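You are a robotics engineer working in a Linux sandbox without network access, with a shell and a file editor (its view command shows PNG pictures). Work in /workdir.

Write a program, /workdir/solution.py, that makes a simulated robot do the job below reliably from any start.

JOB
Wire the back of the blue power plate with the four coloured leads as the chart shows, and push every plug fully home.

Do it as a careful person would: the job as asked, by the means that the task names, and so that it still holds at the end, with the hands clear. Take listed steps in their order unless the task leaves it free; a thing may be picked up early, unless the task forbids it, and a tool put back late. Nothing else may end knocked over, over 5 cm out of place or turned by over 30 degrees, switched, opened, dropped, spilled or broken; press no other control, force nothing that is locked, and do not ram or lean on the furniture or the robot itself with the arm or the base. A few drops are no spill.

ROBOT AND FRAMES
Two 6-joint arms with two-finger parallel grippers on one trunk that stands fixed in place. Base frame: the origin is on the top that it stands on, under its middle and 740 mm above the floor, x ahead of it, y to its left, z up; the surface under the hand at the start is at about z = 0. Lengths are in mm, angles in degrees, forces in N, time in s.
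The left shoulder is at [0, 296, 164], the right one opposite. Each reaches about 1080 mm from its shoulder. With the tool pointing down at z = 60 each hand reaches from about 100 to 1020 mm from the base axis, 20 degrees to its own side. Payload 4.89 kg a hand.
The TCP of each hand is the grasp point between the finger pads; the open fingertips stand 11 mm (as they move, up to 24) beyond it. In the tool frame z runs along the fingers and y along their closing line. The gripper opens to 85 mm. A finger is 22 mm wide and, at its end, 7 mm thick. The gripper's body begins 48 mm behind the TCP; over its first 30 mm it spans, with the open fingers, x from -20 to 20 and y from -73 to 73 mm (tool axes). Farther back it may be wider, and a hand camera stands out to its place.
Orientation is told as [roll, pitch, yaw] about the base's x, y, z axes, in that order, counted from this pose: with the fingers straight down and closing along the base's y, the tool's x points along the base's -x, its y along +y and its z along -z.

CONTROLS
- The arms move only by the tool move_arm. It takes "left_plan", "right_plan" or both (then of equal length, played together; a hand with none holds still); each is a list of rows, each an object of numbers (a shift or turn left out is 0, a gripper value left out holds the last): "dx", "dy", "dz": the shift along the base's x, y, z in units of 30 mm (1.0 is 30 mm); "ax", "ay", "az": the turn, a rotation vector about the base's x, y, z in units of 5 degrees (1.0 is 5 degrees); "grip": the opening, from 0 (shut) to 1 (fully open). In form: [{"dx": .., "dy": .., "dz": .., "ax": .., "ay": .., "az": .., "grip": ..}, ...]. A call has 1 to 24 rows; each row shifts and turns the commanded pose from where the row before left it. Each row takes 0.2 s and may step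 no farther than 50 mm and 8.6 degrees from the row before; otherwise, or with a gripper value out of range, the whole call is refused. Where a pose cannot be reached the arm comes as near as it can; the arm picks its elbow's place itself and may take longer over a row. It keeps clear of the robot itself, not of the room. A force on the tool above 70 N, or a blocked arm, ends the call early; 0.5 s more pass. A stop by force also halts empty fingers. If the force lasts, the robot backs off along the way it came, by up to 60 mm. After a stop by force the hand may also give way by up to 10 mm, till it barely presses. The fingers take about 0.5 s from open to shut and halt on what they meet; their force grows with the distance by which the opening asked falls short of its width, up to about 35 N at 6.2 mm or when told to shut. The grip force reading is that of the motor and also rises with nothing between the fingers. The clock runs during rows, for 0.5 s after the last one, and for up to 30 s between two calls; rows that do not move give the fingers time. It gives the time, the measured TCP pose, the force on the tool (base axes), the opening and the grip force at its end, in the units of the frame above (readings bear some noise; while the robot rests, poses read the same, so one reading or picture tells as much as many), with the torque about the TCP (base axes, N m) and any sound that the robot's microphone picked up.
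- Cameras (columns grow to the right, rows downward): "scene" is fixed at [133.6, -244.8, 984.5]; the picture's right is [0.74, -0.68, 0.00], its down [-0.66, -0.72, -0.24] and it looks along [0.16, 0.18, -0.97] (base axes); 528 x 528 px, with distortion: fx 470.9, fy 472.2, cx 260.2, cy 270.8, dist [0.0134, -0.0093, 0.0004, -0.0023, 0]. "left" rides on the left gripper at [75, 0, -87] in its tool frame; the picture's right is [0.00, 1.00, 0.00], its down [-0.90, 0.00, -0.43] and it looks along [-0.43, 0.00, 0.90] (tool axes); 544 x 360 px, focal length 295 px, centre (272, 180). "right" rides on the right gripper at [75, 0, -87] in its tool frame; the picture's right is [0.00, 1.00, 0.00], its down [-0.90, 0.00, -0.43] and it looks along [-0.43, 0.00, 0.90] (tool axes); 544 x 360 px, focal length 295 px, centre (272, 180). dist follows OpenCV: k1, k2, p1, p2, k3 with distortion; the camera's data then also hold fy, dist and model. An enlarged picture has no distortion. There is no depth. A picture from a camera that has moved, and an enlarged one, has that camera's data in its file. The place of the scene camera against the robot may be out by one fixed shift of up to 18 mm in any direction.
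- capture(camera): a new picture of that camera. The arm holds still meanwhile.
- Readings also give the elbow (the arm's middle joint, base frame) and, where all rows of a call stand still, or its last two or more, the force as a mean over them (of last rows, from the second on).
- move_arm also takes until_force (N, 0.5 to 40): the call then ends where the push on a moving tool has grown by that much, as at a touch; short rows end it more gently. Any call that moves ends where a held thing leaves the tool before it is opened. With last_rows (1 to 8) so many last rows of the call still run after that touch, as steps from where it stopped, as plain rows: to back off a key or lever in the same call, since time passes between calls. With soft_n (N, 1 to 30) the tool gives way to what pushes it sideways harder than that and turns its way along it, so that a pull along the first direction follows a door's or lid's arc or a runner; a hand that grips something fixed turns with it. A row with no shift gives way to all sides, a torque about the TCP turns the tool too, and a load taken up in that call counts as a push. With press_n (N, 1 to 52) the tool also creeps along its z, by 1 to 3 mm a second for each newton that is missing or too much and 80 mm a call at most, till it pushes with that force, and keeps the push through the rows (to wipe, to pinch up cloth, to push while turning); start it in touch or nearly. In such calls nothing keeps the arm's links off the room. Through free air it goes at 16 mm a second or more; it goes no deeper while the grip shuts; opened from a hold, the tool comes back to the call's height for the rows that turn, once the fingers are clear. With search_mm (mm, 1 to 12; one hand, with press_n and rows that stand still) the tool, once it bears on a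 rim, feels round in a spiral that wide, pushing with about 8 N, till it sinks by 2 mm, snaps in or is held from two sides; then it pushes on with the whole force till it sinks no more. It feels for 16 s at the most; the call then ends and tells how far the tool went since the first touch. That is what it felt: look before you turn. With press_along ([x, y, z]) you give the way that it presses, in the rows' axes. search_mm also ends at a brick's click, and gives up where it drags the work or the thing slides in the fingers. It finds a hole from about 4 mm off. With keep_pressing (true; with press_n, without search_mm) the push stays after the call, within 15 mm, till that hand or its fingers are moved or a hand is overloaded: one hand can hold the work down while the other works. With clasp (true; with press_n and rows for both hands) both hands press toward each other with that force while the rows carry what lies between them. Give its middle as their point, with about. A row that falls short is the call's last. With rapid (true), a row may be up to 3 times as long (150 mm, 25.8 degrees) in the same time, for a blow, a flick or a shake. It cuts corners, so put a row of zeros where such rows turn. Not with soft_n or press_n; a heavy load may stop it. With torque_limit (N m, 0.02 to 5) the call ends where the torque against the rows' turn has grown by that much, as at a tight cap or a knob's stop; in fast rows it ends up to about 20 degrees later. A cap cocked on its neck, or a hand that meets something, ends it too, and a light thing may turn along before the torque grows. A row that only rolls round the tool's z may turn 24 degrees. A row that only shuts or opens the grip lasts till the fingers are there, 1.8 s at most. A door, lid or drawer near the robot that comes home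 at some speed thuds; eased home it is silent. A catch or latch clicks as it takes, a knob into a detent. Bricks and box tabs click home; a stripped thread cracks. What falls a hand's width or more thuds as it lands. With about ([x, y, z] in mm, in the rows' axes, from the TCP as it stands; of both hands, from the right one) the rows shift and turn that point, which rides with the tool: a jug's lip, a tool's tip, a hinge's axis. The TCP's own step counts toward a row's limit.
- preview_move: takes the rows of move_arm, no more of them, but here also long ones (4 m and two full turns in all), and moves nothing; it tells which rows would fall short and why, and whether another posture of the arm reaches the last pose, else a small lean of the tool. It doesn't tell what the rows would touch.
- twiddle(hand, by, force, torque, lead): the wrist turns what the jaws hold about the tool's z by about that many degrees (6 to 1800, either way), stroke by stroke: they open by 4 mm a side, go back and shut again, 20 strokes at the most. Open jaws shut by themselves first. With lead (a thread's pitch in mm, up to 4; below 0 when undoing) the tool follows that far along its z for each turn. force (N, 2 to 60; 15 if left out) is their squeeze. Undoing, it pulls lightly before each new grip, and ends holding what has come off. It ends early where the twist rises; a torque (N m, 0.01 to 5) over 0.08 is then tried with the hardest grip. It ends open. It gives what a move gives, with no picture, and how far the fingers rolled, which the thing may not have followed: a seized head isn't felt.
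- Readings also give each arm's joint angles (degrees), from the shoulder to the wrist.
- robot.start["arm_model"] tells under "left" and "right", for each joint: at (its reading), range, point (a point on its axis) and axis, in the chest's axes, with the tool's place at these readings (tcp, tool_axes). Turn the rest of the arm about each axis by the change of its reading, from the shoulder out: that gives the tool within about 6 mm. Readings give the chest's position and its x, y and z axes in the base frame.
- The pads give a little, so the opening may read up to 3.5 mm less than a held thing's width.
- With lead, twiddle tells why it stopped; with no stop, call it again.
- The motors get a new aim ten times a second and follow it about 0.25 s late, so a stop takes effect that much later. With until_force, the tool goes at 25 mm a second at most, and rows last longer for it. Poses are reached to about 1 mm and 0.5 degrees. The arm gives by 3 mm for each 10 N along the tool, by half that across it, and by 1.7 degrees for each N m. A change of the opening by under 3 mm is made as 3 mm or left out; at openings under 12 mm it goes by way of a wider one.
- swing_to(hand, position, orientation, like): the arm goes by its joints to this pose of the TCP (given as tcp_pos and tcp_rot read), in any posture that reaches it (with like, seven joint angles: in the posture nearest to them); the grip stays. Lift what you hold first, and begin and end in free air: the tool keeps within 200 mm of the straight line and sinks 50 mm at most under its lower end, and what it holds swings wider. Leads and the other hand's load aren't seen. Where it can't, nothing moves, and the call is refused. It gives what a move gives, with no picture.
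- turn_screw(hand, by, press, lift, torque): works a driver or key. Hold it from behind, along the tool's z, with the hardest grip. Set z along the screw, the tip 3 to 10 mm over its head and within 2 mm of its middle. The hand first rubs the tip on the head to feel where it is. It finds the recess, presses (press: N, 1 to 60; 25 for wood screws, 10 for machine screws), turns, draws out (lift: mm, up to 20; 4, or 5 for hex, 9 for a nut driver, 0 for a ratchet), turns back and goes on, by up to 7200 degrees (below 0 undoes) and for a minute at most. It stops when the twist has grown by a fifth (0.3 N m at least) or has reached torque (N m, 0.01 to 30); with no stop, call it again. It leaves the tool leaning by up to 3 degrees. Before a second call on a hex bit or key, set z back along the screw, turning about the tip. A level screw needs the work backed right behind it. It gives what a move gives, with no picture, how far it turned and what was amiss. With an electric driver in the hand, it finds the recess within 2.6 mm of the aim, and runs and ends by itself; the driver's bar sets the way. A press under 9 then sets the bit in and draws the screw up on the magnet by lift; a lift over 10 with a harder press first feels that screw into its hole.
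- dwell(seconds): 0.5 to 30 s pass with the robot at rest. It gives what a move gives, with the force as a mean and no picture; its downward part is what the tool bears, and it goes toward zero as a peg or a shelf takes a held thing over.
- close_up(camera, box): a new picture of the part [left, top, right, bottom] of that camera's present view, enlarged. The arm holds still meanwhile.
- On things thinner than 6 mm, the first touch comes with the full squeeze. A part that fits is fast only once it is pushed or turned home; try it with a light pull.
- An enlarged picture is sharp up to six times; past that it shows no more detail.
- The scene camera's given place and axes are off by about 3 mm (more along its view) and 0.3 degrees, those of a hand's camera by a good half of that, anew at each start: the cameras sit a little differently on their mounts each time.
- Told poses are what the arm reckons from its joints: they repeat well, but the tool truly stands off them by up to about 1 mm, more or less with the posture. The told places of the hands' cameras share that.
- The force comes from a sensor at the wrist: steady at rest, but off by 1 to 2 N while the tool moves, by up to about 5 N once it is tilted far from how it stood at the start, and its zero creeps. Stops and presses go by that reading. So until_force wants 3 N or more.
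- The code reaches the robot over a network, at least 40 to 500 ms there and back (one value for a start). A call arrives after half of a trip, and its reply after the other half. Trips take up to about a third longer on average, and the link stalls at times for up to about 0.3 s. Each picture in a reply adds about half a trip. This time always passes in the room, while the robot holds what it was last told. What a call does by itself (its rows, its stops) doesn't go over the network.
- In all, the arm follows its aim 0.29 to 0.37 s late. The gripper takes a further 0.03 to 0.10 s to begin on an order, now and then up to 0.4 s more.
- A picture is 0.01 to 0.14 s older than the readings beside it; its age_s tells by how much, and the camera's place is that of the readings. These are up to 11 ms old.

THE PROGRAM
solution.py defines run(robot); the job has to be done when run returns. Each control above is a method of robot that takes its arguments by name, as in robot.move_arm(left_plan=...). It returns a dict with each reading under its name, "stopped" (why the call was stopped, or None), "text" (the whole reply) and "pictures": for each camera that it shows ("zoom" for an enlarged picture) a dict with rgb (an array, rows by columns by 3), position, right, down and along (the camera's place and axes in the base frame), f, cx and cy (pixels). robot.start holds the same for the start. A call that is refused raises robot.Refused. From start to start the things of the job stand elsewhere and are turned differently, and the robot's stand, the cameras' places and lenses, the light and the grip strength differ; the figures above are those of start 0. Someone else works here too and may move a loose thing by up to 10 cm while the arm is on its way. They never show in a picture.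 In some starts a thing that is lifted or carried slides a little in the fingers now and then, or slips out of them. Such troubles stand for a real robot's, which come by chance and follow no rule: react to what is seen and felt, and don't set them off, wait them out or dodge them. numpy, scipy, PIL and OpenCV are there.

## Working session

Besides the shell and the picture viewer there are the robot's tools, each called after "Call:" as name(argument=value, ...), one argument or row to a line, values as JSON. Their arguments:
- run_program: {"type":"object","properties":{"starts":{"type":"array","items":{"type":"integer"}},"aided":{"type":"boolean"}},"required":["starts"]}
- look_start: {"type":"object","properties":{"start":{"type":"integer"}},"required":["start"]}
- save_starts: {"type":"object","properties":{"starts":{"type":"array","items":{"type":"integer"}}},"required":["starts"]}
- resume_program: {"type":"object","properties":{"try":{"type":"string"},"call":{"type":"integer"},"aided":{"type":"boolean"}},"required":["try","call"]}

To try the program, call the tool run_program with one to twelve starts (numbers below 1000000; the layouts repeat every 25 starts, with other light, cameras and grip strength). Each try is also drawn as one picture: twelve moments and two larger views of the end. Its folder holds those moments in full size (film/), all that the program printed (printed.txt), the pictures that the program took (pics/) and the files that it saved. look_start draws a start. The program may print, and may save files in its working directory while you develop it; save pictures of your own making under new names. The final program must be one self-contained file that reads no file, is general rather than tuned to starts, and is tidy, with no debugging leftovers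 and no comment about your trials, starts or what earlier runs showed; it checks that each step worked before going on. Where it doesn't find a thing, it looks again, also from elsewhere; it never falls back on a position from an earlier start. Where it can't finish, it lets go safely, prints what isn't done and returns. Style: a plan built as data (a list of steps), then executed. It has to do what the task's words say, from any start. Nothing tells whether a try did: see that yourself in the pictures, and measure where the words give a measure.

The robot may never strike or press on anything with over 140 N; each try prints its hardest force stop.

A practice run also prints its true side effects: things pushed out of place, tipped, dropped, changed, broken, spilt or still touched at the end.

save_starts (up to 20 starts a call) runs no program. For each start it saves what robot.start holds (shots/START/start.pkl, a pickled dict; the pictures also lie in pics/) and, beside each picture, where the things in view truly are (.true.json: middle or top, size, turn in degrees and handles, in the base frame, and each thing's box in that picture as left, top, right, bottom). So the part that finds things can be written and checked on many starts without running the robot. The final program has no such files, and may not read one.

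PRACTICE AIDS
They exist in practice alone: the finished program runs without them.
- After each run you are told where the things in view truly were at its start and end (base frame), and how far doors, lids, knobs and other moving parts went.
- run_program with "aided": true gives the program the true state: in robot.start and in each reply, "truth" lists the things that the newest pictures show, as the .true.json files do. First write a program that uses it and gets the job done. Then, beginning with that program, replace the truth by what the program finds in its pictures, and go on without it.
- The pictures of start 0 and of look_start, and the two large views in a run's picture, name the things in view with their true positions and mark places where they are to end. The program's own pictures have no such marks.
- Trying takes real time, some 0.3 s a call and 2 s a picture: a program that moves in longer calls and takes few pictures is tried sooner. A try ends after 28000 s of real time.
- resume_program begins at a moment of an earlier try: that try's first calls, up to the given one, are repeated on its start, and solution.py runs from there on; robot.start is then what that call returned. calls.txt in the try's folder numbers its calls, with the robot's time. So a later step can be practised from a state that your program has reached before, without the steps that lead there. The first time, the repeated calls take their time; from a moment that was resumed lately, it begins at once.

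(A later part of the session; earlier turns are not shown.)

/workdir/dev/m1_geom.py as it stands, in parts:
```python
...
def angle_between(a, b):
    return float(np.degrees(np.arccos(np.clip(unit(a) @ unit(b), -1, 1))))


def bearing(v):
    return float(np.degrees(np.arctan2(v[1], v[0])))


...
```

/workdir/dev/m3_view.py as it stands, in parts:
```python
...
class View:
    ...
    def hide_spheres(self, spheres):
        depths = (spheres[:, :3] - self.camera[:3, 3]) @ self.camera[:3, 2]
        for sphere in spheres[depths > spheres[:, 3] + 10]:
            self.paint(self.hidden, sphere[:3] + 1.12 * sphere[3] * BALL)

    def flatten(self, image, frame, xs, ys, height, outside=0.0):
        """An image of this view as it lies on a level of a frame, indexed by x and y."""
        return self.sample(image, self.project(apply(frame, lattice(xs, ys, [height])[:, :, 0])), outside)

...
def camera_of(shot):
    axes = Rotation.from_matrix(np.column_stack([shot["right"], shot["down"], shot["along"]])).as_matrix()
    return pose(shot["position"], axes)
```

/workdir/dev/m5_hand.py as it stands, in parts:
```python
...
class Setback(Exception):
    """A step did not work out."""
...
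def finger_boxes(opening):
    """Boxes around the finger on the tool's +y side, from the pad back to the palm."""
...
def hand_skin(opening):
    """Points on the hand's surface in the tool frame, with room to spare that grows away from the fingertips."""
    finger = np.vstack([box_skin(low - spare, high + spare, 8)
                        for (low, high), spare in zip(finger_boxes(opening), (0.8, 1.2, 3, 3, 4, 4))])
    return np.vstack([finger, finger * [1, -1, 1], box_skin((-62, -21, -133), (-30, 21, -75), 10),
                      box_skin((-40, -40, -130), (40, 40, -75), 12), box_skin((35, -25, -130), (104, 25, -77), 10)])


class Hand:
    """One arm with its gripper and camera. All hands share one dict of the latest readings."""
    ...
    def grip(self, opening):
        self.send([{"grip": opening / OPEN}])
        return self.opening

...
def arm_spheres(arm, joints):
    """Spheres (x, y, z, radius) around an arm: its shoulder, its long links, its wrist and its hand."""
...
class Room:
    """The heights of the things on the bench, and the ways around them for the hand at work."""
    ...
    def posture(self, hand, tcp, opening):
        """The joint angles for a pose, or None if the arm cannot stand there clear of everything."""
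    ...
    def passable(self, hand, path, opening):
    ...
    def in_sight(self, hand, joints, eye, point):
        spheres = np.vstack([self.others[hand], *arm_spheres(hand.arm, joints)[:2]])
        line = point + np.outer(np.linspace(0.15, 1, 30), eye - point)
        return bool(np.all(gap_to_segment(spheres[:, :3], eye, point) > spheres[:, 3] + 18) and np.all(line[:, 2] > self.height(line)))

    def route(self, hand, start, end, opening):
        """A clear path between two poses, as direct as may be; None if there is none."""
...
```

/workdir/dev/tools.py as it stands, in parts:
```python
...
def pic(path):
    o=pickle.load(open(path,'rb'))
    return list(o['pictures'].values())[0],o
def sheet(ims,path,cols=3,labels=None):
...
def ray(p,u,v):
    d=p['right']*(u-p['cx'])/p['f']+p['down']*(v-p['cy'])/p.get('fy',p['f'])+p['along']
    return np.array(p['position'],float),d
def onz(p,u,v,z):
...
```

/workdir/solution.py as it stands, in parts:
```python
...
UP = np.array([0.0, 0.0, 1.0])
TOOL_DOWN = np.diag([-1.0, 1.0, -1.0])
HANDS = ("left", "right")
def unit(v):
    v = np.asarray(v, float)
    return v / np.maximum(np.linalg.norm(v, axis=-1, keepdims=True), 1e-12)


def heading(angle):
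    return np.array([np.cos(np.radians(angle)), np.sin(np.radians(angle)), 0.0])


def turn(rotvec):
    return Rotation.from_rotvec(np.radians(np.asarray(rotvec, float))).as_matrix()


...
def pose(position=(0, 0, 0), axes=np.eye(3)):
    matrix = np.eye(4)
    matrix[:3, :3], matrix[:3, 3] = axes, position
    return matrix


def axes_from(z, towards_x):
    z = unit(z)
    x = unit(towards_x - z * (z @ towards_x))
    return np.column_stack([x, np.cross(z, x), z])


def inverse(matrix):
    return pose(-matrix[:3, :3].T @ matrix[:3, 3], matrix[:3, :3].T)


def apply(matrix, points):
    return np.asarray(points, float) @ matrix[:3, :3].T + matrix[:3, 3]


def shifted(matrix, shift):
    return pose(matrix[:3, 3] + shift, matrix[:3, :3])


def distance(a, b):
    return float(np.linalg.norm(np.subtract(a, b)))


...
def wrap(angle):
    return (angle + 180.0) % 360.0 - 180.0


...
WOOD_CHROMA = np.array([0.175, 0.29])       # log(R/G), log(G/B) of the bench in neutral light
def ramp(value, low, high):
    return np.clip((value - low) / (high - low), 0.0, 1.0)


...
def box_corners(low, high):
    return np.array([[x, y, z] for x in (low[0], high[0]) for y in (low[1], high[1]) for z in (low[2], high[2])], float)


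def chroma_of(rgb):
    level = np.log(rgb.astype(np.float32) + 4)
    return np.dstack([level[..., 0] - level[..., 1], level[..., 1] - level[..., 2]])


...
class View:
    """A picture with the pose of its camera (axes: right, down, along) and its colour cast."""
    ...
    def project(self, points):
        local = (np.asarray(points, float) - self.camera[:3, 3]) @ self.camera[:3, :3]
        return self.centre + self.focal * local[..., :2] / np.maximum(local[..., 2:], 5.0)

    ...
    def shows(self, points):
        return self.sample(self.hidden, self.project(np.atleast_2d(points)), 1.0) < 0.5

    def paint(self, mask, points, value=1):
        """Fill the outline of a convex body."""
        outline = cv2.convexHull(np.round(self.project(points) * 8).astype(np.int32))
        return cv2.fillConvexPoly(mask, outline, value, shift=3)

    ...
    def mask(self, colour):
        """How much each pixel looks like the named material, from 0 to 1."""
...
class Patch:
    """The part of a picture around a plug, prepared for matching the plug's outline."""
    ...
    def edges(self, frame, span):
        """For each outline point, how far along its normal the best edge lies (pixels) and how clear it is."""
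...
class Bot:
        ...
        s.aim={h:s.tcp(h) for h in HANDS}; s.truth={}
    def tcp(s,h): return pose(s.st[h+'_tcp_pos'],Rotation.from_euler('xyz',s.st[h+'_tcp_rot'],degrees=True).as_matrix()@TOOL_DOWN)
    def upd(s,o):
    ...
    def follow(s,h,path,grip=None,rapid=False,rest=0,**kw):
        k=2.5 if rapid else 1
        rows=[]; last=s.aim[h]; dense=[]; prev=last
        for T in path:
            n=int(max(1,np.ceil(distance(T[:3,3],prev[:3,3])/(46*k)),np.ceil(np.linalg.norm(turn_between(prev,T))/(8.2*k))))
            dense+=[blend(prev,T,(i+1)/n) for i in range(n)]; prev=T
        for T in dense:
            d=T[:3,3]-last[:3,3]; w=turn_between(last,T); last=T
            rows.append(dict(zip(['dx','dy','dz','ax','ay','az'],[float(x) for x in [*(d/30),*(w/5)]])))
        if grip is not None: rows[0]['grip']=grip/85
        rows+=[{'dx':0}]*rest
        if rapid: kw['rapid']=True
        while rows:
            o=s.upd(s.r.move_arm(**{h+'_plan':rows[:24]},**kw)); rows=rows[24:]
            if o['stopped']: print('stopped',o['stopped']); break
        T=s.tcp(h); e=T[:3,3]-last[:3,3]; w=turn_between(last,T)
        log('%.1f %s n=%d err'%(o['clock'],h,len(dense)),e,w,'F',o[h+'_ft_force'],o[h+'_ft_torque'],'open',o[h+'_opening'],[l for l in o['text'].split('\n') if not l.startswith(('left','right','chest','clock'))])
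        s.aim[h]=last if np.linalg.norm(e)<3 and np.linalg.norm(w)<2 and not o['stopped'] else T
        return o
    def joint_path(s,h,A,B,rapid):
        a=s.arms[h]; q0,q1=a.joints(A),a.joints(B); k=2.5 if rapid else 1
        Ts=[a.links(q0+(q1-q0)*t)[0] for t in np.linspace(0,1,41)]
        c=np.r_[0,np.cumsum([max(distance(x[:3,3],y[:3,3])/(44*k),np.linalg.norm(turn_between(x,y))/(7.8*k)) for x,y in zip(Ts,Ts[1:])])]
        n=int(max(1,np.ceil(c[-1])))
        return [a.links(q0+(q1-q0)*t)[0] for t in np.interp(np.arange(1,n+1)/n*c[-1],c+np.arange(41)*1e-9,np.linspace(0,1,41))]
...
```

```bash
cd /workdir/dev; cat > m6_plate.py <<'E'


# ---------------------------------------------------------------- the plate
# The plate's frame lies on the bench under its middle, with x running from the inlet to the socket.

SOCKET_TOP = 50.0
TERMINALS = {name: np.array([x, y, SOCKET_TOP]) for name, (x, y) in {
    "inlet L": (-88, 32), "inlet E": (-88, 0), "inlet N": (-88, -32), "switch IN": (-12, 18), "switch OUT": (-12, -18),
    "socket E": (72, 18), "socket L": (56, -16), "socket N": (88, -16)}.items()}
HOLES = np.array(list(TERMINALS.values()))
PLATE_BOXES = [((-135, -62, 0), (135, 62, 8)), ((-135, -40, 0), (135, 40, 26)), ((-120, -52, 0), (120, 52, 30)),
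               ((-135, -22, 0), (135, 22, 33)), ((-110, -45, 0), (-74, 45, 50)), ((-29, -38, 0), (5, 38, 50)),
               ((39, -37, 0), (105, 37, 50))]


def brass_match(view, frame, radius, step, square):
    """How well each place around a frame's origin matches a terminal's brass collar, and the places' x and y."""
    axis, near = (step * np.arange(-round(r / step), round(r / step) + 1) for r in (radius + 8, 8))
    x, y = np.abs(np.meshgrid(near, near))
    collar = ramp(np.maximum(x, y) if square else np.hypot(x, y) - 0.7, 6.5, 5.5) * ramp(np.hypot(x, y), 2.3, 3.3)
    gold = np.clip(chroma_of(view.rgb)[..., 1], -0.2, 0.9)
    match = cv2.matchTemplate(view.flatten(gold, frame, axis, axis, 0), collar.astype(np.float32), cv2.TM_CCOEFF_NORMED)
    return match, axis[len(near) // 2:-(len(near) // 2)]


def blue_middle(view):
    """The middle of the largest deep blue patch on the bench, or None."""
    xs, ys = np.arange(50, 750, 4.0), np.arange(-1000, 700, 4.0)
    blue = view.flatten(view.mask("blue") * (1 - view.hidden), np.eye(4), xs, ys, 30)
    share = cv2.GaussianBlur(blue, (0, 0), 18)
    i, j = np.unravel_index(share.argmax(), share.shape)
    return np.array([xs[i], ys[j], SOCKET_TOP]) if share[i, j] > 0.02 else None


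def find_plate(view):
    """The plate's frame from the pattern of its terminals, or None."""
    middle = blue_middle(view)
    if middle is None:
        return None
    match, axis = brass_match(view, pose(middle), 180, 1.0, False)
    peaks = np.argwhere((match > 0.5) & (match == ndimage.maximum_filter(match, 15)))
    peaks = middle[:2] + axis[peaks[np.argsort(-match[tuple(peaks.T)])[:24]]]
    best, plate = 4.0, None
    for (a, b), (c, d) in itertools.product(itertools.permutations(peaks[:12], 2), itertools.combinations(HOLES[:, :2], 2)):
        if distance(c, d) > 60 and abs(distance(a, b) - distance(c, d)) < 4:
            axes = turn(UP * (bearing(b - a) - bearing(d - c)))
            frame = pose([*((a + b) / 2 - axes[:2, :2] @ (c + d) / 2), 0], axes)
            hits = ramp(cdist(apply(frame, HOLES)[:, :2], peaks).min(axis=1), 6, 1).sum()
            if hits > best:
                best, plate = hits, frame
    return plate


def terminal_pixel(view, plate, hole, radius=7):
    """Where a bare terminal shows in a view, or None if it is covered or out of sight."""
    frame = plate @ pose(hole)
    if not view.shows(apply(frame, box_corners((-8, -8, 0), (8, 8, 0)))).all():
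        return None
    match, axis = brass_match(view, frame, radius, 0.25, True)
    if match.max() < 0.8:
        return None
    i, j = ndimage.center_of_mass(np.maximum(0, match - match.max() + 0.04))
    return view.project(apply(frame, [axis[0] + 0.25 * i, axis[0] + 0.25 * j, 0]))


def calibrate(views, plate):
    """The plate's frame and how the camera truly sits on its mount, from the terminals seen from several sides."""
    seen = [(k, hole, terminal_pixel(view, plate, hole)) for k, view in enumerate(views) for hole in HOLES]
    seen = [sighting for sighting in seen if sighting[2] is not None]
    if len(seen) < 8:
        raise Setback("too few terminals show")
    spread = np.concatenate([[2] * 3, [0.2] * 3, [30, 30, 0.7, 0.1, 0.1, 10], [0.35] * (3 * len(views))])

    def unpack(x):
        return pose(x[:3], turn(x[3:6])), plate @ pose(x[6:9], turn(x[9:12])), x[12:].reshape(-1, 3)

    def errors(x):
        trim, frame, slides = unpack(x)
        back = [view.camera @ inverse(trim) @ inverse(view.camera) @ frame for view in views]
        misses = np.array([views[k].project(apply(back[k], hole) + slides[k]) - pixel for k, hole, pixel in seen]) / 0.25
        return np.concatenate([(misses / (1 + misses ** 2 / 9) ** 0.25).ravel(), x / spread])

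    result = least_squares(errors, np.zeros(len(spread)), x_scale=spread)
    note("calibration", len(seen), result.x, "rms", 0.25 * np.std(result.fun[:2 * len(seen)]))  #D
    return unpack(result.x)[:2]
E
cat > m9_job.py <<'E'


# ---------------------------------------------------------------- the job

class Rig:
    """The robot as a whole: one hand works, travels and looks while the other rests."""

    def __init__(self, robot):
        readings = dict(robot.start)
        self.robot, self.hands = robot, [Hand(robot, name, readings) for name in HANDS]
        self.room, self.hand = Room(self.hands), None

    def clear_start(self):
        for hand in self.hands:
            high = shifted(hand.aim, UP * max(0, 420 - hand.aim[2, 3]))
            hand.follow([high, high] + joint_path(hand.arm, high, self.room.rests[hand]), 1.5)

    def travel(self, hand, target, opening=OPEN):
        """Bring an empty hand to a pose, after the other one has gone to rest. Returns whether it got there."""
        if self.hand not in (None, hand) and not self.rest():
            return False
        self.hand = hand
        path = self.room.route(hand, hand.aim, target, opening)
        if path is None and hand.aim[2, 3] < 300:
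            self.rise(hand)
            path = self.room.route(hand, hand.aim, target, opening)
        return path is not None and hand.follow(with_pauses(hand.aim, path), 1.8, opening)

    def rise(self, hand):
        """Draw a hand up and away from wherever it is."""
        ways = [hand.aim @ pose(-40 * UP), shifted(hand.aim, 40 * UP)]
        clear = [way for way in ways if self.room.posture(hand, way, hand.opening) is not None]
        hand.follow((clear or ways)[-1:], 0.6)
        higher = shifted(hand.aim, 80 * UP)
        if self.room.passable(hand, [hand.aim, higher], hand.opening):
            hand.follow([higher])

    def rest(self):
        done = self.hand is None or any(self.travel(self.hand, self.room.rests[self.hand]) for _ in range(2))
        self.hand = None if done else self.hand
        return done

    def viewpoints(self, hand, point, span, cost):
        """Clear poses that aim the camera at a point, the handiest first. cost(ray, yaw) rates each outlook."""
        now, options = hand.arm.joints(hand.aim), []
        rays = [turn(tilt * heading(a)) @ -UP for tilt, step in ((0, 360), (14, 60), (28, 30), (42, 30), (55, 30))
                for a in range(0, 360, step)]
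        for ray, yaw, stretch in itertools.product(rays, range(-180, 180, 30), (1, 1.35, 1.8)):
            price = cost(ray, yaw) + 4 * (stretch - 1)
            if price < 12:
                tcp = pose(point - span * stretch * ray, axes_from(ray, heading(yaw + 90))) @ inverse(hand.mount)
                joints = hand.arm.joints(tcp)
                if joints is not None:
                    options.append((price + (0 if now is None else np.linalg.norm(joints - now) / 200), tcp))
        for price, tcp in sorted(options, key=lambda option: option[0]):
            joints = self.room.posture(hand, tcp, OPEN)
            if joints is not None and tcp[2, 3] > 125 and self.room.in_sight(hand, joints, (tcp @ hand.mount)[:3, 3], point):
                yield price, tcp

    def look(self, hands, point, span, cost, width=None):
        """A picture of a point from about this far away, by whichever of these hands is best placed; or None."""
        options = [(price + 1.5 * (hand is not self.hand), hand, tcp) for hand in hands
                   for price, tcp in itertools.islice(self.viewpoints(hand, point, span, cost), 3)]
        for _, hand, tcp in sorted(options, key=lambda option: option[0]):
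            if self.travel(hand, tcp):
                return self.picture(hand, None if width is None else point, width)
        return None

    def picture(self, hand, point=None, width=None):
        view = hand.picture(point, width)
        view.hide_spheres(np.vstack([self.room.others[hand], *arm_spheres(hand.arm, hand.joints)[:2]]))
        return view

    def look_around(self, hands, point, span, width):
        """Up to three pictures of a point: from above and from two sides."""
        views, rays = [], []

        def cost(ray, _):
            price = abs(angle_between(ray, -UP) - (28 if rays else 0)) / 10
            price += sum(max(0, 26 - angle_between(ray, other)) / 2 for other in rays)
            return price + (25 * max(0, 0.18 - abs(np.linalg.det([ray, *rays]))) if len(rays) == 2 else 0)

        for _ in range(3):
            view = self.look(hands, point, span, cost, width)
            if view is not None:
                views.append(view)
                rays.append(unit(point - view.camera[:3, 3]))
        return views


def with_pauses(start, path):
    """The path with a halt at each sharp corner, so that the arm does not cut it."""
    result = []
    for before, here, after in zip([start] + path, path, path[1:] + path[-1:]):
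        inward, outward = here[:3, 3] - before[:3, 3], after[:3, 3] - here[:3, 3]
        sharp = here is not after and np.linalg.norm(inward) > 5 and angle_between(inward, outward) > 40
        result += [here] * (1 + sharp)
    return result
E
cat > trace.py <<'E'

import pickle as _pickle, time as _time
np.set_printoptions(precision=2, suppress=True, linewidth=220)
_state = {"n": 0, "calls": 0, "clock": 0.0, "t0": _time.time(), "views": []}
def note(*a):
    with open("log.txt", "a") as f:
        print("%6.1f c%d w%d" % (_state["clock"], _state["calls"], _time.time() - _state["t0"]), *[round(float(x), 2) if isinstance(x, (float, np.floating)) else x for x in a], file=f)
def trace_move(hand, rows, options, reply):
    _state["calls"] += 1; _state["clock"] = reply["clock"]; h = hand.name
    extra = [l for l in reply["text"].split("\n") if not l.startswith(("left_", "right_", "chest", "clock", "stops so far"))]
    note("   mv", h[0], len(rows), {k: v for k, v in options.items() if k != "rapid"} or "", reply[h + "_tcp_pos"], reply[h + "_tcp_rot"], "F", reply[h + "_ft_force"], reply[h + "_ft_torque"], "o", reply[h + "_opening"], *extra)
def trace_view(hand, view, shot):
    _state["calls"] += 1; view.id = _state["n"]; _state["n"] += 1
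    note("   view", view.id, hand.name, view.camera[:3, 3], view.camera[:3, 2], round(view.focal))
    _state["views"].append((view, hand.name, hand.tcp, hand.opening, hand.trim.copy(), _state.get("truth")))
    flush_views(1)
def flush_views(keep=0):
    while len(_state["views"]) > keep:
        view, name, tcp, opening, trim, truth = _state["views"].pop(0)
        _pickle.dump(dict(png=cv2.imencode(".png", view.rgb)[1], hidden=cv2.imencode(".png", view.hidden)[1], camera=view.camera, focal=view.focal, centre=view.centre, cast=view.cast, hand=name, tcp=tcp, opening=opening, trim=trim, truth=truth), open("v%03d.pkl" % view.id, "wb"))
def dump(name, data):
    _pickle.dump(data, open(name + ".pkl", "wb"))
class _Spy:
    def __init__(self, robot): self._r = robot
    def __getattr__(self, k):
        a = getattr(self._r, k)
        if k in ("capture", "close_up"):
            def f(**kw):
                o = a(**kw); _state["truth"] = o.get("truth"); return o
            return f
        if k == "preview_move": _state["calls"] += 1
        return a
_run = run
def run(robot):
    try:
        _run(_Spy(robot))
    finally:
        flush_views(); note("cpu", _time.process_time())
E
cat > x1.py <<'E'

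def run(robot):
    rig = Rig(robot); rig.clear_start()
    shot = robot.capture(camera="scene")["pictures"]["scene"]
    guess = blue_middle(View(shot["rgb"], camera_of(shot), shot["f"], (shot["cx"], shot["cy"])))
    note("guess", guess)
    view = rig.look(rig.hands, guess, 420, lambda ray, yaw: angle_between(ray, -UP) / 10 + abs(yaw) / 60)
    plate = find_plate(view); note("plate", plate[:3, 3], bearing(plate[:, 0]))
    local = apply(inverse(plate), rig.room.cells)
    rig.room.ground = np.clip((local[..., 1] - 110) * 1.7, LOW, TALL)
    for hand in sorted(rig.hands, key=lambda h: h is not rig.hand):
        views, yaws = [], []
        for k in range(4):
            def cost(ray, yaw):
                return abs(angle_between(ray, -UP) - (28 if k else 0)) / 12 + sum(max(0, 90 - abs(wrap(yaw - bearing(v.camera[:, 1])))) / 20 + max(0, 30 - angle_between(ray, v.camera[:3, 2])) / 10 for v in views)
            v = rig.look([hand], apply(plate, SOCKET_TOP * UP), 260, cost, 230)
            if v is not None: views.append(v)
        try:
            hand.trim, hand.plate = calibrate(views, plate); note(hand.name, hand.plate[:3, 3], bearing(hand.plate[:, 0]))
        except Setback as e:
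            note(e); continue
        dump(hand.name, (hand.trim, hand.plate, hand.mount))
        hand.grip(14); rig.picture(hand, apply(hand.tcp, 24 * UP), 50); hand.grip(85)
        if hand.name == "right":
            for u, v in ((230, 110), (230, -60), (0, -60), (0, 110), (-230, 110), (-230, -60)):
                rig.look([hand], apply(plate, (u, v, 0)), 440, lambda ray, yaw: angle_between(ray, -UP) / 8 + abs(wrap(yaw - bearing(plate[:, 1]))) / 40)
            for u, d in ((-130, (0.4, 1, -0.8)), (130, (-1, 0.5, -0.8)), (130, (0.5, 1, -0.8)), (-130, (1, 0, -0.8))):
                rig.look([hand], apply(plate, (u, 0, 20)), 330, lambda ray, yaw: angle_between(ray, plate[:3, :3] @ d) / 5, 200)
    rig.rest()
E
cat > build.py <<'E'
import glob,sys,re
src=''.join(open(f).read() for f in sorted(glob.glob('/workdir/dev/m[0-9]*_*.py')))
args=sys.argv[1:]
if 'final' in args:
    src=''.join(l for l in src.splitlines(True) if not l.rstrip().endswith('#D'))
    src=re.sub(r'\n{4,}','\n\n\n',src)
else:
    for a in args: src+=open(a).read()
    src+=open('/workdir/dev/trace.py').read()
compile(src,'solution.py','exec')
open('/workdir/solution.py','w').write(src); print(len(src.splitlines()),'lines')
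E
mv trace.py dev_trace.py; sed -i 's/dev\/trace.py/dev\/dev_trace.py/' build.py
cat > load.py <<'E'
import glob,pickle,time,sys,json
for _f in sorted(glob.glob('/workdir/dev/m[0-9]*_*.py')): exec(compile(open(_f).read(),_f,'exec'))
from tools import sheet,pic
np.set_printoptions(precision=2,suppress=True,linewidth=200)
def note(*a): print(*[round(float(x), 2) if isinstance(x, (float, np.floating)) else x for x in a])
def trace_move(*a): pass
def trace_view(*a): pass
def dump(*a): pass
def rundir(r): return glob.glob('/workdir/runs/'+r)[0]
def getview(r,k):
    d=pickle.load(open(rundir(r)+'/v%03d.pkl'%k,'rb'))
    v=View(cv2.imdecode(d['png'],1),d['camera'],d['focal'],d['centre'],d['cast'],cv2.imdecode(d['hidden'],0)); v.d=d; v.id=k
    return v
def shown(v):
    im=v.rgb.copy(); im[v.hidden>0]=im[v.hidden>0]*0.7+np.array([0,0,70]); return im
def tcp_of(st,h): return pose(st[h+'_tcp_pos'],Rotation.from_euler('xyz',st[h+'_tcp_rot'],degrees=True).as_matrix()@TOOL_DOWN)
def oldview(f,cast=None):
    p,o=pic(f); st=o['st']; h=min(HANDS,key=lambda h:distance(st[h+'_tcp_pos'],p['position']))
    if cast is None: cast=np.median(chroma_of(p['rgb'][:220]).reshape(-1,2),0)-WOOD_CHROMA
    v=View(p['rgb'],camera_of(p),p['f'],(p['cx']-.5,p['cy']-.5),cast)
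    for (low, high), side in itertools.product(finger_boxes(st[h+'_opening']), (-1, 1)):
        v.paint(v.hidden, apply(tcp_of(st,h), box_corners(low - 0.7, high + 0.7) * [1, side, 1]))
    v.hand=h; v.o=o
    return v
def draw(view,plug,near=None,size=200,r=24):
    P=Patch(view,plug.colour if plug else 'red',plug.position if plug else near); im=P.view.rgb.copy()
    im[P.view.hidden>0]=im[P.view.hidden>0]*0.7+np.array([0,0,70])
    if plug:
        pts,n,names,off,cl=P.edges(plug.frame,0.4)
        for q,c in zip(P.view.project(pts),cl): cv2.circle(im,tuple(np.round(q).astype(int)),1,(0,255,255) if c>0.5 else (255,0,255),-1)
    k=int((36-r)*5); im=im[k:len(im)-k,k:len(im)-k]
    return cv2.resize(im,(size,size),interpolation=cv2.INTER_AREA)
E
cat > show.py <<'E'
from load import *
r=sys.argv[1]; ids=[]
for a in sys.argv[2:]:
    ids+=list(range(int(a.split('-')[0]),int(a.split('-')[-1])+1))
import os
ids=[k for k in ids if os.path.exists(rundir(r)+'/v%03d.pkl'%k)]
ims=[shown(getview(r,k)) for k in ids]; cols=3 if len(ims)<=9 else 4 if len(ims)<=20 else 6
f=3/cols
sheet([cv2.resize(i,None,fx=f,fy=f,interpolation=cv2.INTER_AREA) for i in ims],'/workdir/v/a.png',cols,ids)
E
cat > t1.py <<'E'
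from load import *
class R: pass
for n in range(25):
    st=pickle.load(open(f'../shots/{n}/start.pkl','rb')); shot=st['pictures']['scene']
    g=blue_middle(View(shot["rgb"], camera_of(shot), shot["f"], (shot["cx"], shot["cy"])))
    t=[t for f in glob.glob(f'../shots/{n}/pics/*.true.json') for t in json.load(open(f))['things'] if 'power plate' in t['name']]
    r=R(); r.start=st; rig=Rig(r); t0=time.time()
    print(n,g,g-t[0]['centre'] if t and g is not None else None,[[round(p,1) for p,_ in itertools.islice(rig.viewpoints(h,g,420,lambda ray, yaw: angle_between(ray, -UP) / 10 + abs(yaw) / 60),1)] for h in rig.hands] if g is not None else '',round(time.time()-t0,2))
for h in rig.hands: print(rig.room.posture(h,rig.room.rests[h],85),h.joints,h.arm.joints(h.tcp))
t0=time.time(); [rig.room.posture(h,rig.room.rests[h],85) for _ in range(1000)]; print(time.time()-t0,len(hand_skin(85)))
for n in (2,3,8,15,17,20):
    T=pickle.load(open(f'../runs/006_start{n}/truth.pkl','rb')); t=[t for t in T if 'power plate' in t['name']][0]
    for f in sorted(glob.glob(f'../runs/006_start{n}/s?.pkl')):
        p=find_plate(oldview(f)); print(None if p is None else np.r_[p[:2,3]-t['centre'][:2],bearing(p[:,0])-t['yaw']],end=' ')
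    print()
E
python3 t1.py
```

```text
0 [354. -84.  50.] [-17.  19.  25.] [[np.float64(0.2)], [np.float64(0.5)]] 0.25
1 [338.  16.  50.] [-11.  13.  25.] [[np.float64(0.3)], [np.float64(0.4)]] 0.26
2 [ 354. -148.   50.] [-20.  35.  25.] [[np.float64(0.3)], [np.float64(0.4)]] 0.25
3 [ 238. -112.   50.] None [[np.float64(0.3)], [np.float64(0.4)]] 0.26
4 [366. -76.  50.] [-24.  15.  25.] [[np.float64(0.2)], [np.float64(0.3)]] 0.25
5 [310. -76.  50.] [-33.   9.  25.] [[np.float64(0.2)], [np.float64(0.3)]] 0.26
6 [338. -80.  50.] [-14.  17.  25.] [[np.float64(0.3)], [np.float64(0.4)]] 0.26
7 [322. -60.  50.] [-23.   7.  25.] [[np.float64(0.3)], [np.float64(0.4)]] 0.26
8 [326. -64.  50.] None [[np.float64(0.3)], [np.float64(0.4)]] 0.25
9 [358. -92.  50.] [-8. 16. 25.] [[np.float64(0.2)], [np.float64(0.3)]] 0.26
10 [ 242. -460.   50.] None [[np.float64(2.9)], [np.float64(0.4)]] 0.26
11 [322. -84.  50.] None [[np.float64(0.2)], [np.float64(0.4)]] 0.26
12 [338. -80.  50.] [ 2. 20. 25.] [[np.float64(0.2)], [np.float64(0.4)]] 0.26
13 [310. -96.  50.] [-6. 22. 25.] [[np.float64(0.2)], [np.float64(0.3)]] 0.26
14 [294. -80.  50.] [-20.  23.  25.] [[np.float64(0.2)], [np.float64(0.4)]] 0.26
15 [ 330. -140.   50.] [-27.  12.  25.] [[np.float64(0.2)], [np.float64(0.8)]] 0.26
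16 [350. -48.  50.] None [[np.float64(0.3)], [np.float64(0.4)]] 0.26
17 [ 306. -540.   50.] None [[np.float64(2.9)], [np.float64(0.3)]] 0.25
18 [ 318. -100.   50.] None [[np.float64(0.2)], [np.float64(0.3)]] 0.26
19 [326. -24.  50.] None [[np.float64(0.3)], [np.float64(0.3)]] 0.26
20 [306.  16.  50.] None [[np.float64(0.2)], [np.float64(0.3)]] 0.25
21 [ 326. -188.   50.] [-13.   6.  25.] [[np.float64(0.3)], [np.float64(0.8)]] 0.25
22 [302. -60.  50.] None [[np.float64(0.2)], [np.float64(0.3)]] 0.25
23 [ 342. -104.   50.] [-5. 14. 25.] [[np.float64(0.3)], [np.float64(0.5)]] 0.25
24 [ 366. -136.   50.] [-8. 10. 25.] [[np.float64(0.3)], [np.float64(0.4)]] 0.25
[-36.29 -13.25  90.82  77.57  90.   -36.29] [37.   2.8 85.3 88.2 90.  37.1] [37.03  2.78 85.3  88.17 90.06 37.03]
[-69.52  -9.63  88.02  78.39  90.   -39.52] [-19.9  -5.2 108.  102.7  89.9 -20. ] [-19.89  -5.23 108.02 102.66  89.94 -19.99]
0.38358139991760254 2510
[ 0.33  0.19 -0.58] [-0.82 -0.16 -0.24] [-0.31 -0.85 -0.66] [-1.76 -0.46 -0.26] [-1.83  0.8  -0.39] [-0.7   0.22 -0.24] 
[-1.52  0.77 -0.23] [-0.84  1.74 -0.06] [-1.85  1.72 -0.34] [-1.85  0.71  0.06] [-1.59 -0.16 -0.37] [-2.55 -0.13 -0.22] 
[-0.15 -0.64  0.43] [-0.46 -0.34  0.17] [-0.57 -0.7   0.44] [-5.38  1.19  0.43] [-5.38  6.19  0.43] [-1.96  6.25  0.43] 
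[0.29 2.56 0.36] [0.31 2.98 0.03] [0.29 1.38 0.46] [-1.79 -0.31  0.39] [-1.73 -0.51  0.4 ] [-0.79 -0.53  0.2 ] 
[-3.45  1.04  0.33] [-2.5   0.86 -0.32] [-2.    1.98 -0.06] [-3.47  2.53  0.22] [-4.    5.01  0.06] [-1.65  4.52 -0.18] 
[ 1.33 -0.6  -0.56] [ 1.13 -1.42 -0.77] [ 1.4  -1.73 -0.63] [ 1.96 -1.49 -0.79] [ 1.36 -1.01 -0.26] [ 0.74 -0.39  0.04] 
```

```bash
cd /workdir/dev; sed -i 's/terminal_pixel(view, plate, hole)) for k/terminal_pixel(view, plate, hole, 15)) for k/; s/\[\[2\] \* 3, \[0.2\] \* 3/[[2.5] * 3, [0.25] * 3/' m6_plate.py; python3 build.py x1.py
```

```text
975 lines
```

Call:
run_program(
  starts=[0,8,10,17,3,21],
  aided=true,
)

```text
start 0: the program ran to its end; ended at 99 s after 54 calls; force stops 0; side effects: none; picture: runs/013_start0/film.png
truly, at the start (base frame, mm): red lead middle [398.0, 97.0, 21.0]; red plug middle [449.0, 59.0, 6.0], turned 16.0 degrees; red plug middle [392.0, 153.0, 6.0], turned 3.0 degrees; green lead middle [390.0, -192.0, 19.0]; green plug middle [269.0, -142.0, 6.0], turned 120.0 degrees; green plug middle [498.0, -106.0, 6.0], turned -138.0 degrees; yellow lead middle [283.0, -207.0, 5.0]; yellow plug middle [317.0, -323.0, 6.0], turned 31.0 degrees; yellow plug middle [219.0, -138.0, 6.0], turned 122.0 degrees; black lead middle [469.0, -302.0, 3.0]; black plug middle [484.0, -166.0, 6.0], turned 1.0 degrees; black plug middle [429.0, -432.0, 7.0], turned 162.0 degrees; wiring chart middle [651.0, -77.0, 133.0], turned -85.0 degrees; clamped power plate middle [371.0, -103.0, 25.0], turned -87.0 degrees; light bulb middle [444.0, 284.0, 41.0], turned -84.0 degrees
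truly, at the end (base frame, mm): red lead middle [398.0, 97.0, 21.0]; red plug middle [449.0, 59.0, 6.0], turned 16.0 degrees; red plug middle [392.0, 153.0, 6.0], turned 3.0 degrees; green lead middle [390.0, -192.0, 19.0]; green plug middle [269.0, -142.0, 6.0], turned 120.0 degrees; green plug middle [498.0, -106.0, 6.0], turned -138.0 degrees; yellow lead middle [283.0, -207.0, 5.0]; yellow plug middle [219.0, -138.0, 6.0], turned 122.0 degrees; black lead middle [469.0, -302.0, 3.0]; black plug middle [484.0, -166.0, 6.0], turned 1.0 degrees; black plug middle [429.0, -432.0, 7.0], turned 162.0 degrees; fuse board leaflet middle [575.0, 664.0, 133.0], turned -84.0 degrees; cable bush middle [424.0, 433.0, 11.0], turned -84.0 degrees; voltmeter middle [341.0, 409.0, 17.0], turned -104.0 degrees; cable bush middle [430.0, 373.0, 11.0], turned -84.0 degrees; fuse board middle [283.0, 635.0, 35.0], turned -84.0 degrees

start 8: the program crashed; ended at 8 s after 3 calls; force stops 0; side effects: none; picture: runs/013_start8/film.png
truly, at the start (base frame, mm): red lead middle [494.0, -11.0, 8.0]; red plug middle [484.0, -127.0, 7.0], turned 88.0 degrees; red plug middle [458.0, 3.0, 8.0], turned 26.0 degrees; green lead middle [250.0, -22.0, 20.0]; green plug middle [225.0, -21.0, 7.0], turned -179.0 degrees; yellow lead middle [332.0, -274.0, 31.0]; yellow plug middle [410.0, -258.0, 7.0], turned -46.0 degrees; yellow plug middle [250.0, -274.0, 7.0], turned -166.0 degrees; black lead middle [350.0, -332.0, 8.0]; black plug middle [354.0, -362.0, 6.0], turned -69.0 degrees; black plug middle [288.0, -374.0, 6.0], turned -157.0 degrees; light bulb middle [493.0, 264.0, 41.0], turned -97.0 degrees; wiring chart middle [621.0, -115.0, 133.0], turned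 -98.0 degrees; cable bush middle [499.0, 354.0, 11.0], turned -97.0 degrees; shade ring middle [390.0, 240.0, 8.0], turned -97.0 degrees; lamp holder middle [409.0, 319.0, 24.0], turned -97.0 degrees
truly, at the end (base frame, mm): red lead middle [494.0, -11.0, 8.0]; red plug middle [484.0, -127.0, 7.0], turned 88.0 degrees; green lead middle [250.0, -22.0, 20.0]; green plug middle [225.0, -21.0, 7.0], turned -179.0 degrees; green plug middle [170.0, -57.0, 6.0], turned -53.0 degrees; yellow plug middle [410.0, -258.0, 7.0], turned -46.0 degrees; black lead middle [350.0, -332.0, 8.0]; black plug middle [354.0, -362.0, 6.0], turned -69.0 degrees; black plug middle [288.0, -374.0, 6.0], turned -157.0 degrees; fuse board middle [412.0, 641.0, 35.0], turned -97.0 degrees; fuse board leaflet middle [703.0, 607.0, 133.0], turned -97.0 degrees; voltmeter middle [420.0, 408.0, 17.0], turned -117.0 degrees; cable bush middle [506.0, 413.0, 11.0], turned -97.0 degrees; neutral block middle [312.0, 436.0, 9.0], turned -94.0 degrees
Traceback (most recent call last):
  File "solution.py", line 973, in run
    _run(_Spy(robot))
    ~~~~^^^^^^^^^^^^^
  File "solution.py", line 915, in run
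    view = rig.look(rig.hands, guess, 420, lambda ray, yaw: angle_between(ray, -UP) / 10 + abs(yaw) / 60)
  File "solution.py", line 873, in look
    for price, tcp in itertools.islice(self.viewpoints(hand, point, span, cost), 3)]
                      ~~~~~~~~~~~~~~~~^^^^^^^^^^^^^^^^^^^^^^^^^^^^^^^^^^^^^^^^^^^^^
  File "solution.py", line 861, in viewpoints
    tcp = pose(point - span * stretch * ray, axes_from(ray, heading(yaw + 90))) @ inverse(hand.mount)
               ~~~~~~^~~~~~~~~~~~~~~~~~~~~~
TypeError: unsupported operand type(s) for -: 'NoneType' and 'float'

start 10: the program ran to its end; ended at 95 s after 52 calls; force stops 0; side effects: none; picture: runs/013_start10/film.png
truly, at the start (base frame, mm): red lead middle [310.0, -242.0, 23.0]; red plug middle [267.0, -165.0, 6.0], turned 170.0 degrees; red plug middle [240.0, -292.0, 6.0], turned -147.0 degrees; green lead middle [299.0, -299.0, 5.0]; green plug middle [370.0, -175.0, 6.0], turned 96.0 degrees; green plug middle [174.0, -375.0, 6.0], turned -170.0 degrees; yellow lead middle [94.0, -735.0, 4.0]; yellow plug middle [83.0, -706.0, 7.0], turned -66.0 degrees; yellow plug middle [189.0, -736.0, 6.0], turned 42.0 degrees; black lead middle [358.0, -623.0, 9.0]; black plug middle [253.0, -741.0, 7.0], turned -114.0 degrees; black plug middle [394.0, -528.0, 6.0], turned 24.0 degrees; light bulb middle [451.0, -91.0, 41.0], turned -96.0 degrees; lamp holder middle [366.0, -37.0, 24.0], turned -96.0 degrees; voltmeter middle [375.0, 53.0, 17.0], turned -116.0 degrees; cable bush middle [455.0, -1.0, 11.0], turned -96.0 degrees
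truly, at the end (base frame, mm): red lead middle [310.0, -242.0, 23.0]; red plug middle [267.0, -165.0, 6.0], turned 170.0 degrees; red plug middle [240.0, -292.0, 6.0], turned -147.0 degrees; green lead middle [299.0, -299.0, 5.0]; green plug middle [370.0, -175.0, 6.0], turned 96.0 degrees; green plug middle [174.0, -375.0, 6.0], turned -170.0 degrees; yellow lead middle [94.0, -735.0, 4.0]; yellow plug middle [83.0, -706.0, 7.0], turned -66.0 degrees; yellow plug middle [189.0, -736.0, 6.0], turned 42.0 degrees; black lead middle [358.0, -623.0, 9.0]; black plug middle [253.0, -741.0, 7.0], turned -114.0 degrees; black plug middle [394.0, -528.0, 6.0], turned 24.0 degrees

start 17: the program ran to its end; ended at 94 s after 52 calls; force stops 0; side effects: none; picture: runs/013_start17/film.png
truly, at the start (base frame, mm): red lead middle [356.0, -365.0, 12.0]; red plug middle [446.0, -452.0, 8.0], turned -70.0 degrees; red plug middle [244.0, -312.0, 6.0], turned -119.0 degrees; green lead middle [278.0, -394.0, 9.0]; green plug middle [191.0, -521.0, 6.0], turned 87.0 degrees; green plug middle [398.0, -347.0, 8.0], turned 44.0 degrees; yellow lead middle [193.0, -820.0, 20.0]; yellow plug middle [135.0, -775.0, 6.0], turned -1.0 degrees; yellow plug middle [197.0, -790.0, 6.0], turned -113.0 degrees; black lead middle [466.0, -685.0, 5.0]; black plug middle [464.0, -588.0, 7.0], turned 9.0 degrees; black plug middle [456.0, -651.0, 9.0], turned 41.0 degrees; light bulb middle [459.0, -141.0, 41.0], turned -90.0 degrees; cable bush middle [454.0, -51.0, 11.0], turned -90.0 degrees; cable bush middle [454.0, 9.0, 11.0], turned -90.0 degrees; voltmeter middle [369.0, -6.0, 17.0], turned -110.0 degrees
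truly, at the end (base frame, mm): red lead middle [356.0, -365.0, 12.0]; red plug middle [446.0, -452.0, 8.0], turned -70.0 degrees; red plug middle [244.0, -312.0, 6.0], turned -119.0 degrees; green lead middle [278.0, -394.0, 9.0]; green plug middle [191.0, -521.0, 6.0], turned 87.0 degrees; green plug middle [398.0, -347.0, 8.0], turned 44.0 degrees; yellow lead middle [193.0, -820.0, 20.0]; yellow plug middle [135.0, -775.0, 6.0], turned -1.0 degrees; yellow plug middle [197.0, -790.0, 6.0], turned -113.0 degrees; black lead middle [466.0, -685.0, 5.0]; black plug middle [464.0, -588.0, 7.0], turned 9.0 degrees; black plug middle [456.0, -651.0, 9.0], turned 41.0 degrees

start 3: the program crashed; ended at 7 s after 3 calls; force stops 0; side effects: none; picture: runs/013_start3/film.png
truly, at the start (base frame, mm): red lead middle [173.0, -4.0, 6.0]; red plug middle [168.0, -103.0, 6.0], turned -98.0 degrees; red plug middle [181.0, -26.0, 9.0], turned -179.0 degrees; green lead middle [497.0, 93.0, 14.0]; green plug middle [524.0, 106.0, 9.0], turned 50.0 degrees; green plug middle [435.0, 43.0, 6.0], turned -159.0 degrees; yellow lead middle [82.0, -235.0, 5.0]; yellow plug middle [86.0, -113.0, 6.0], turned 42.0 degrees; yellow plug middle [125.0, -286.0, 6.0], turned -23.0 degrees; black lead middle [331.0, -399.0, 18.0]; black plug middle [297.0, -363.0, 6.0], turned -70.0 degrees; black plug middle [237.0, -385.0, 6.0], turned 0.0 degrees; wiring chart middle [567.0, -154.0, 133.0], turned -100.0 degrees; light bulb middle [450.0, 248.0, 41.0], turned -98.0 degrees; shade ring middle [346.0, 227.0, 8.0], turned -98.0 degrees; cable bush middle [457.0, 338.0, 11.0], turned -98.0 degrees
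truly, at the end (base frame, mm): green lead middle [497.0, 93.0, 14.0]; green plug middle [524.0, 106.0, 9.0], turned 50.0 degrees; green plug middle [435.0, 43.0, 6.0], turned -159.0 degrees; black lead middle [331.0, -399.0, 18.0]; fuse board leaflet middle [666.0, 588.0, 133.0], turned -98.0 degrees
Traceback (most recent call last):
  File "solution.py", line 973, in run
    _run(_Spy(robot))
    ~~~~^^^^^^^^^^^^^
  File "solution.py", line 915, in run
    view = rig.look(rig.hands, guess, 420, lambda ray, yaw: angle_between(ray, -UP) / 10 + abs(yaw) / 60)
  File "solution.py", line 873, in look
    for price, tcp in itertools.islice(self.viewpoints(hand, point, span, cost), 3)]
                      ~~~~~~~~~~~~~~~~^^^^^^^^^^^^^^^^^^^^^^^^^^^^^^^^^^^^^^^^^^^^^
  File "solution.py", line 861, in viewpoints
    tcp = pose(point - span * stretch * ray, axes_from(ray, heading(yaw + 90))) @ inverse(hand.mount)
               ~~~~~~^~~~~~~~~~~~~~~~~~~~~~
TypeError: unsupported operand type(s) for -: 'NoneType' and 'float'

start 21: the program ran to its end; ended at 105 s after 54 calls; force stops 0; side effects: none; picture: runs/013_start21/film.png
truly, at the start (base frame, mm): red lead middle [457.0, -122.0, 4.0]; red plug middle [483.0, -8.0, 9.0], turned 48.0 degrees; red plug middle [453.0, -242.0, 6.0], turned 86.0 degrees; green lead middle [365.0, 68.0, 8.0]; green plug middle [233.0, 99.0, 6.0], turned -176.0 degrees; green plug middle [392.0, 88.0, 9.0], turned 56.0 degrees; yellow lead middle [199.0, -303.0, 14.0]; yellow plug middle [235.0, -332.0, 6.0], turned -169.0 degrees; yellow plug middle [229.0, -372.0, 6.0], turned -112.0 degrees; black lead middle [337.0, -433.0, 15.0]; black plug middle [305.0, -480.0, 6.0], turned -34.0 degrees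; black plug middle [400.0, -526.0, 6.0], turned 116.0 degrees; clamped power plate middle [339.0, -194.0, 25.0], turned -95.0 degrees; wiring chart middle [627.0, -222.0, 133.0], turned -94.0 degrees; shade ring middle [390.0, 142.0, 8.0], turned -95.0 degrees; light bulb middle [493.0, 168.0, 41.0], turned -95.0 degrees
truly, at the end (base frame, mm): red lead middle [457.0, -122.0, 4.0]; red plug middle [483.0, -8.0, 9.0], turned 48.0 degrees; red plug middle [453.0, -242.0, 6.0], turned 86.0 degrees; green lead middle [365.0, 68.0, 8.0]; green plug middle [233.0, 99.0, 6.0], turned -176.0 degrees; green plug middle [392.0, 88.0, 9.0], turned 56.0 degrees; yellow lead middle [199.0, -303.0, 14.0]; yellow plug middle [235.0, -332.0, 6.0], turned -169.0 degrees; yellow plug middle [229.0, -372.0, 6.0], turned -112.0 degrees; black lead middle [337.0, -433.0, 15.0]; black plug middle [305.0, -480.0, 6.0], turned -34.0 degrees; black plug middle [400.0, -526.0, 6.0], turned 116.0 degrees; fuse board leaflet middle [695.0, 516.0, 133.0], turned -95.0 degrees
```

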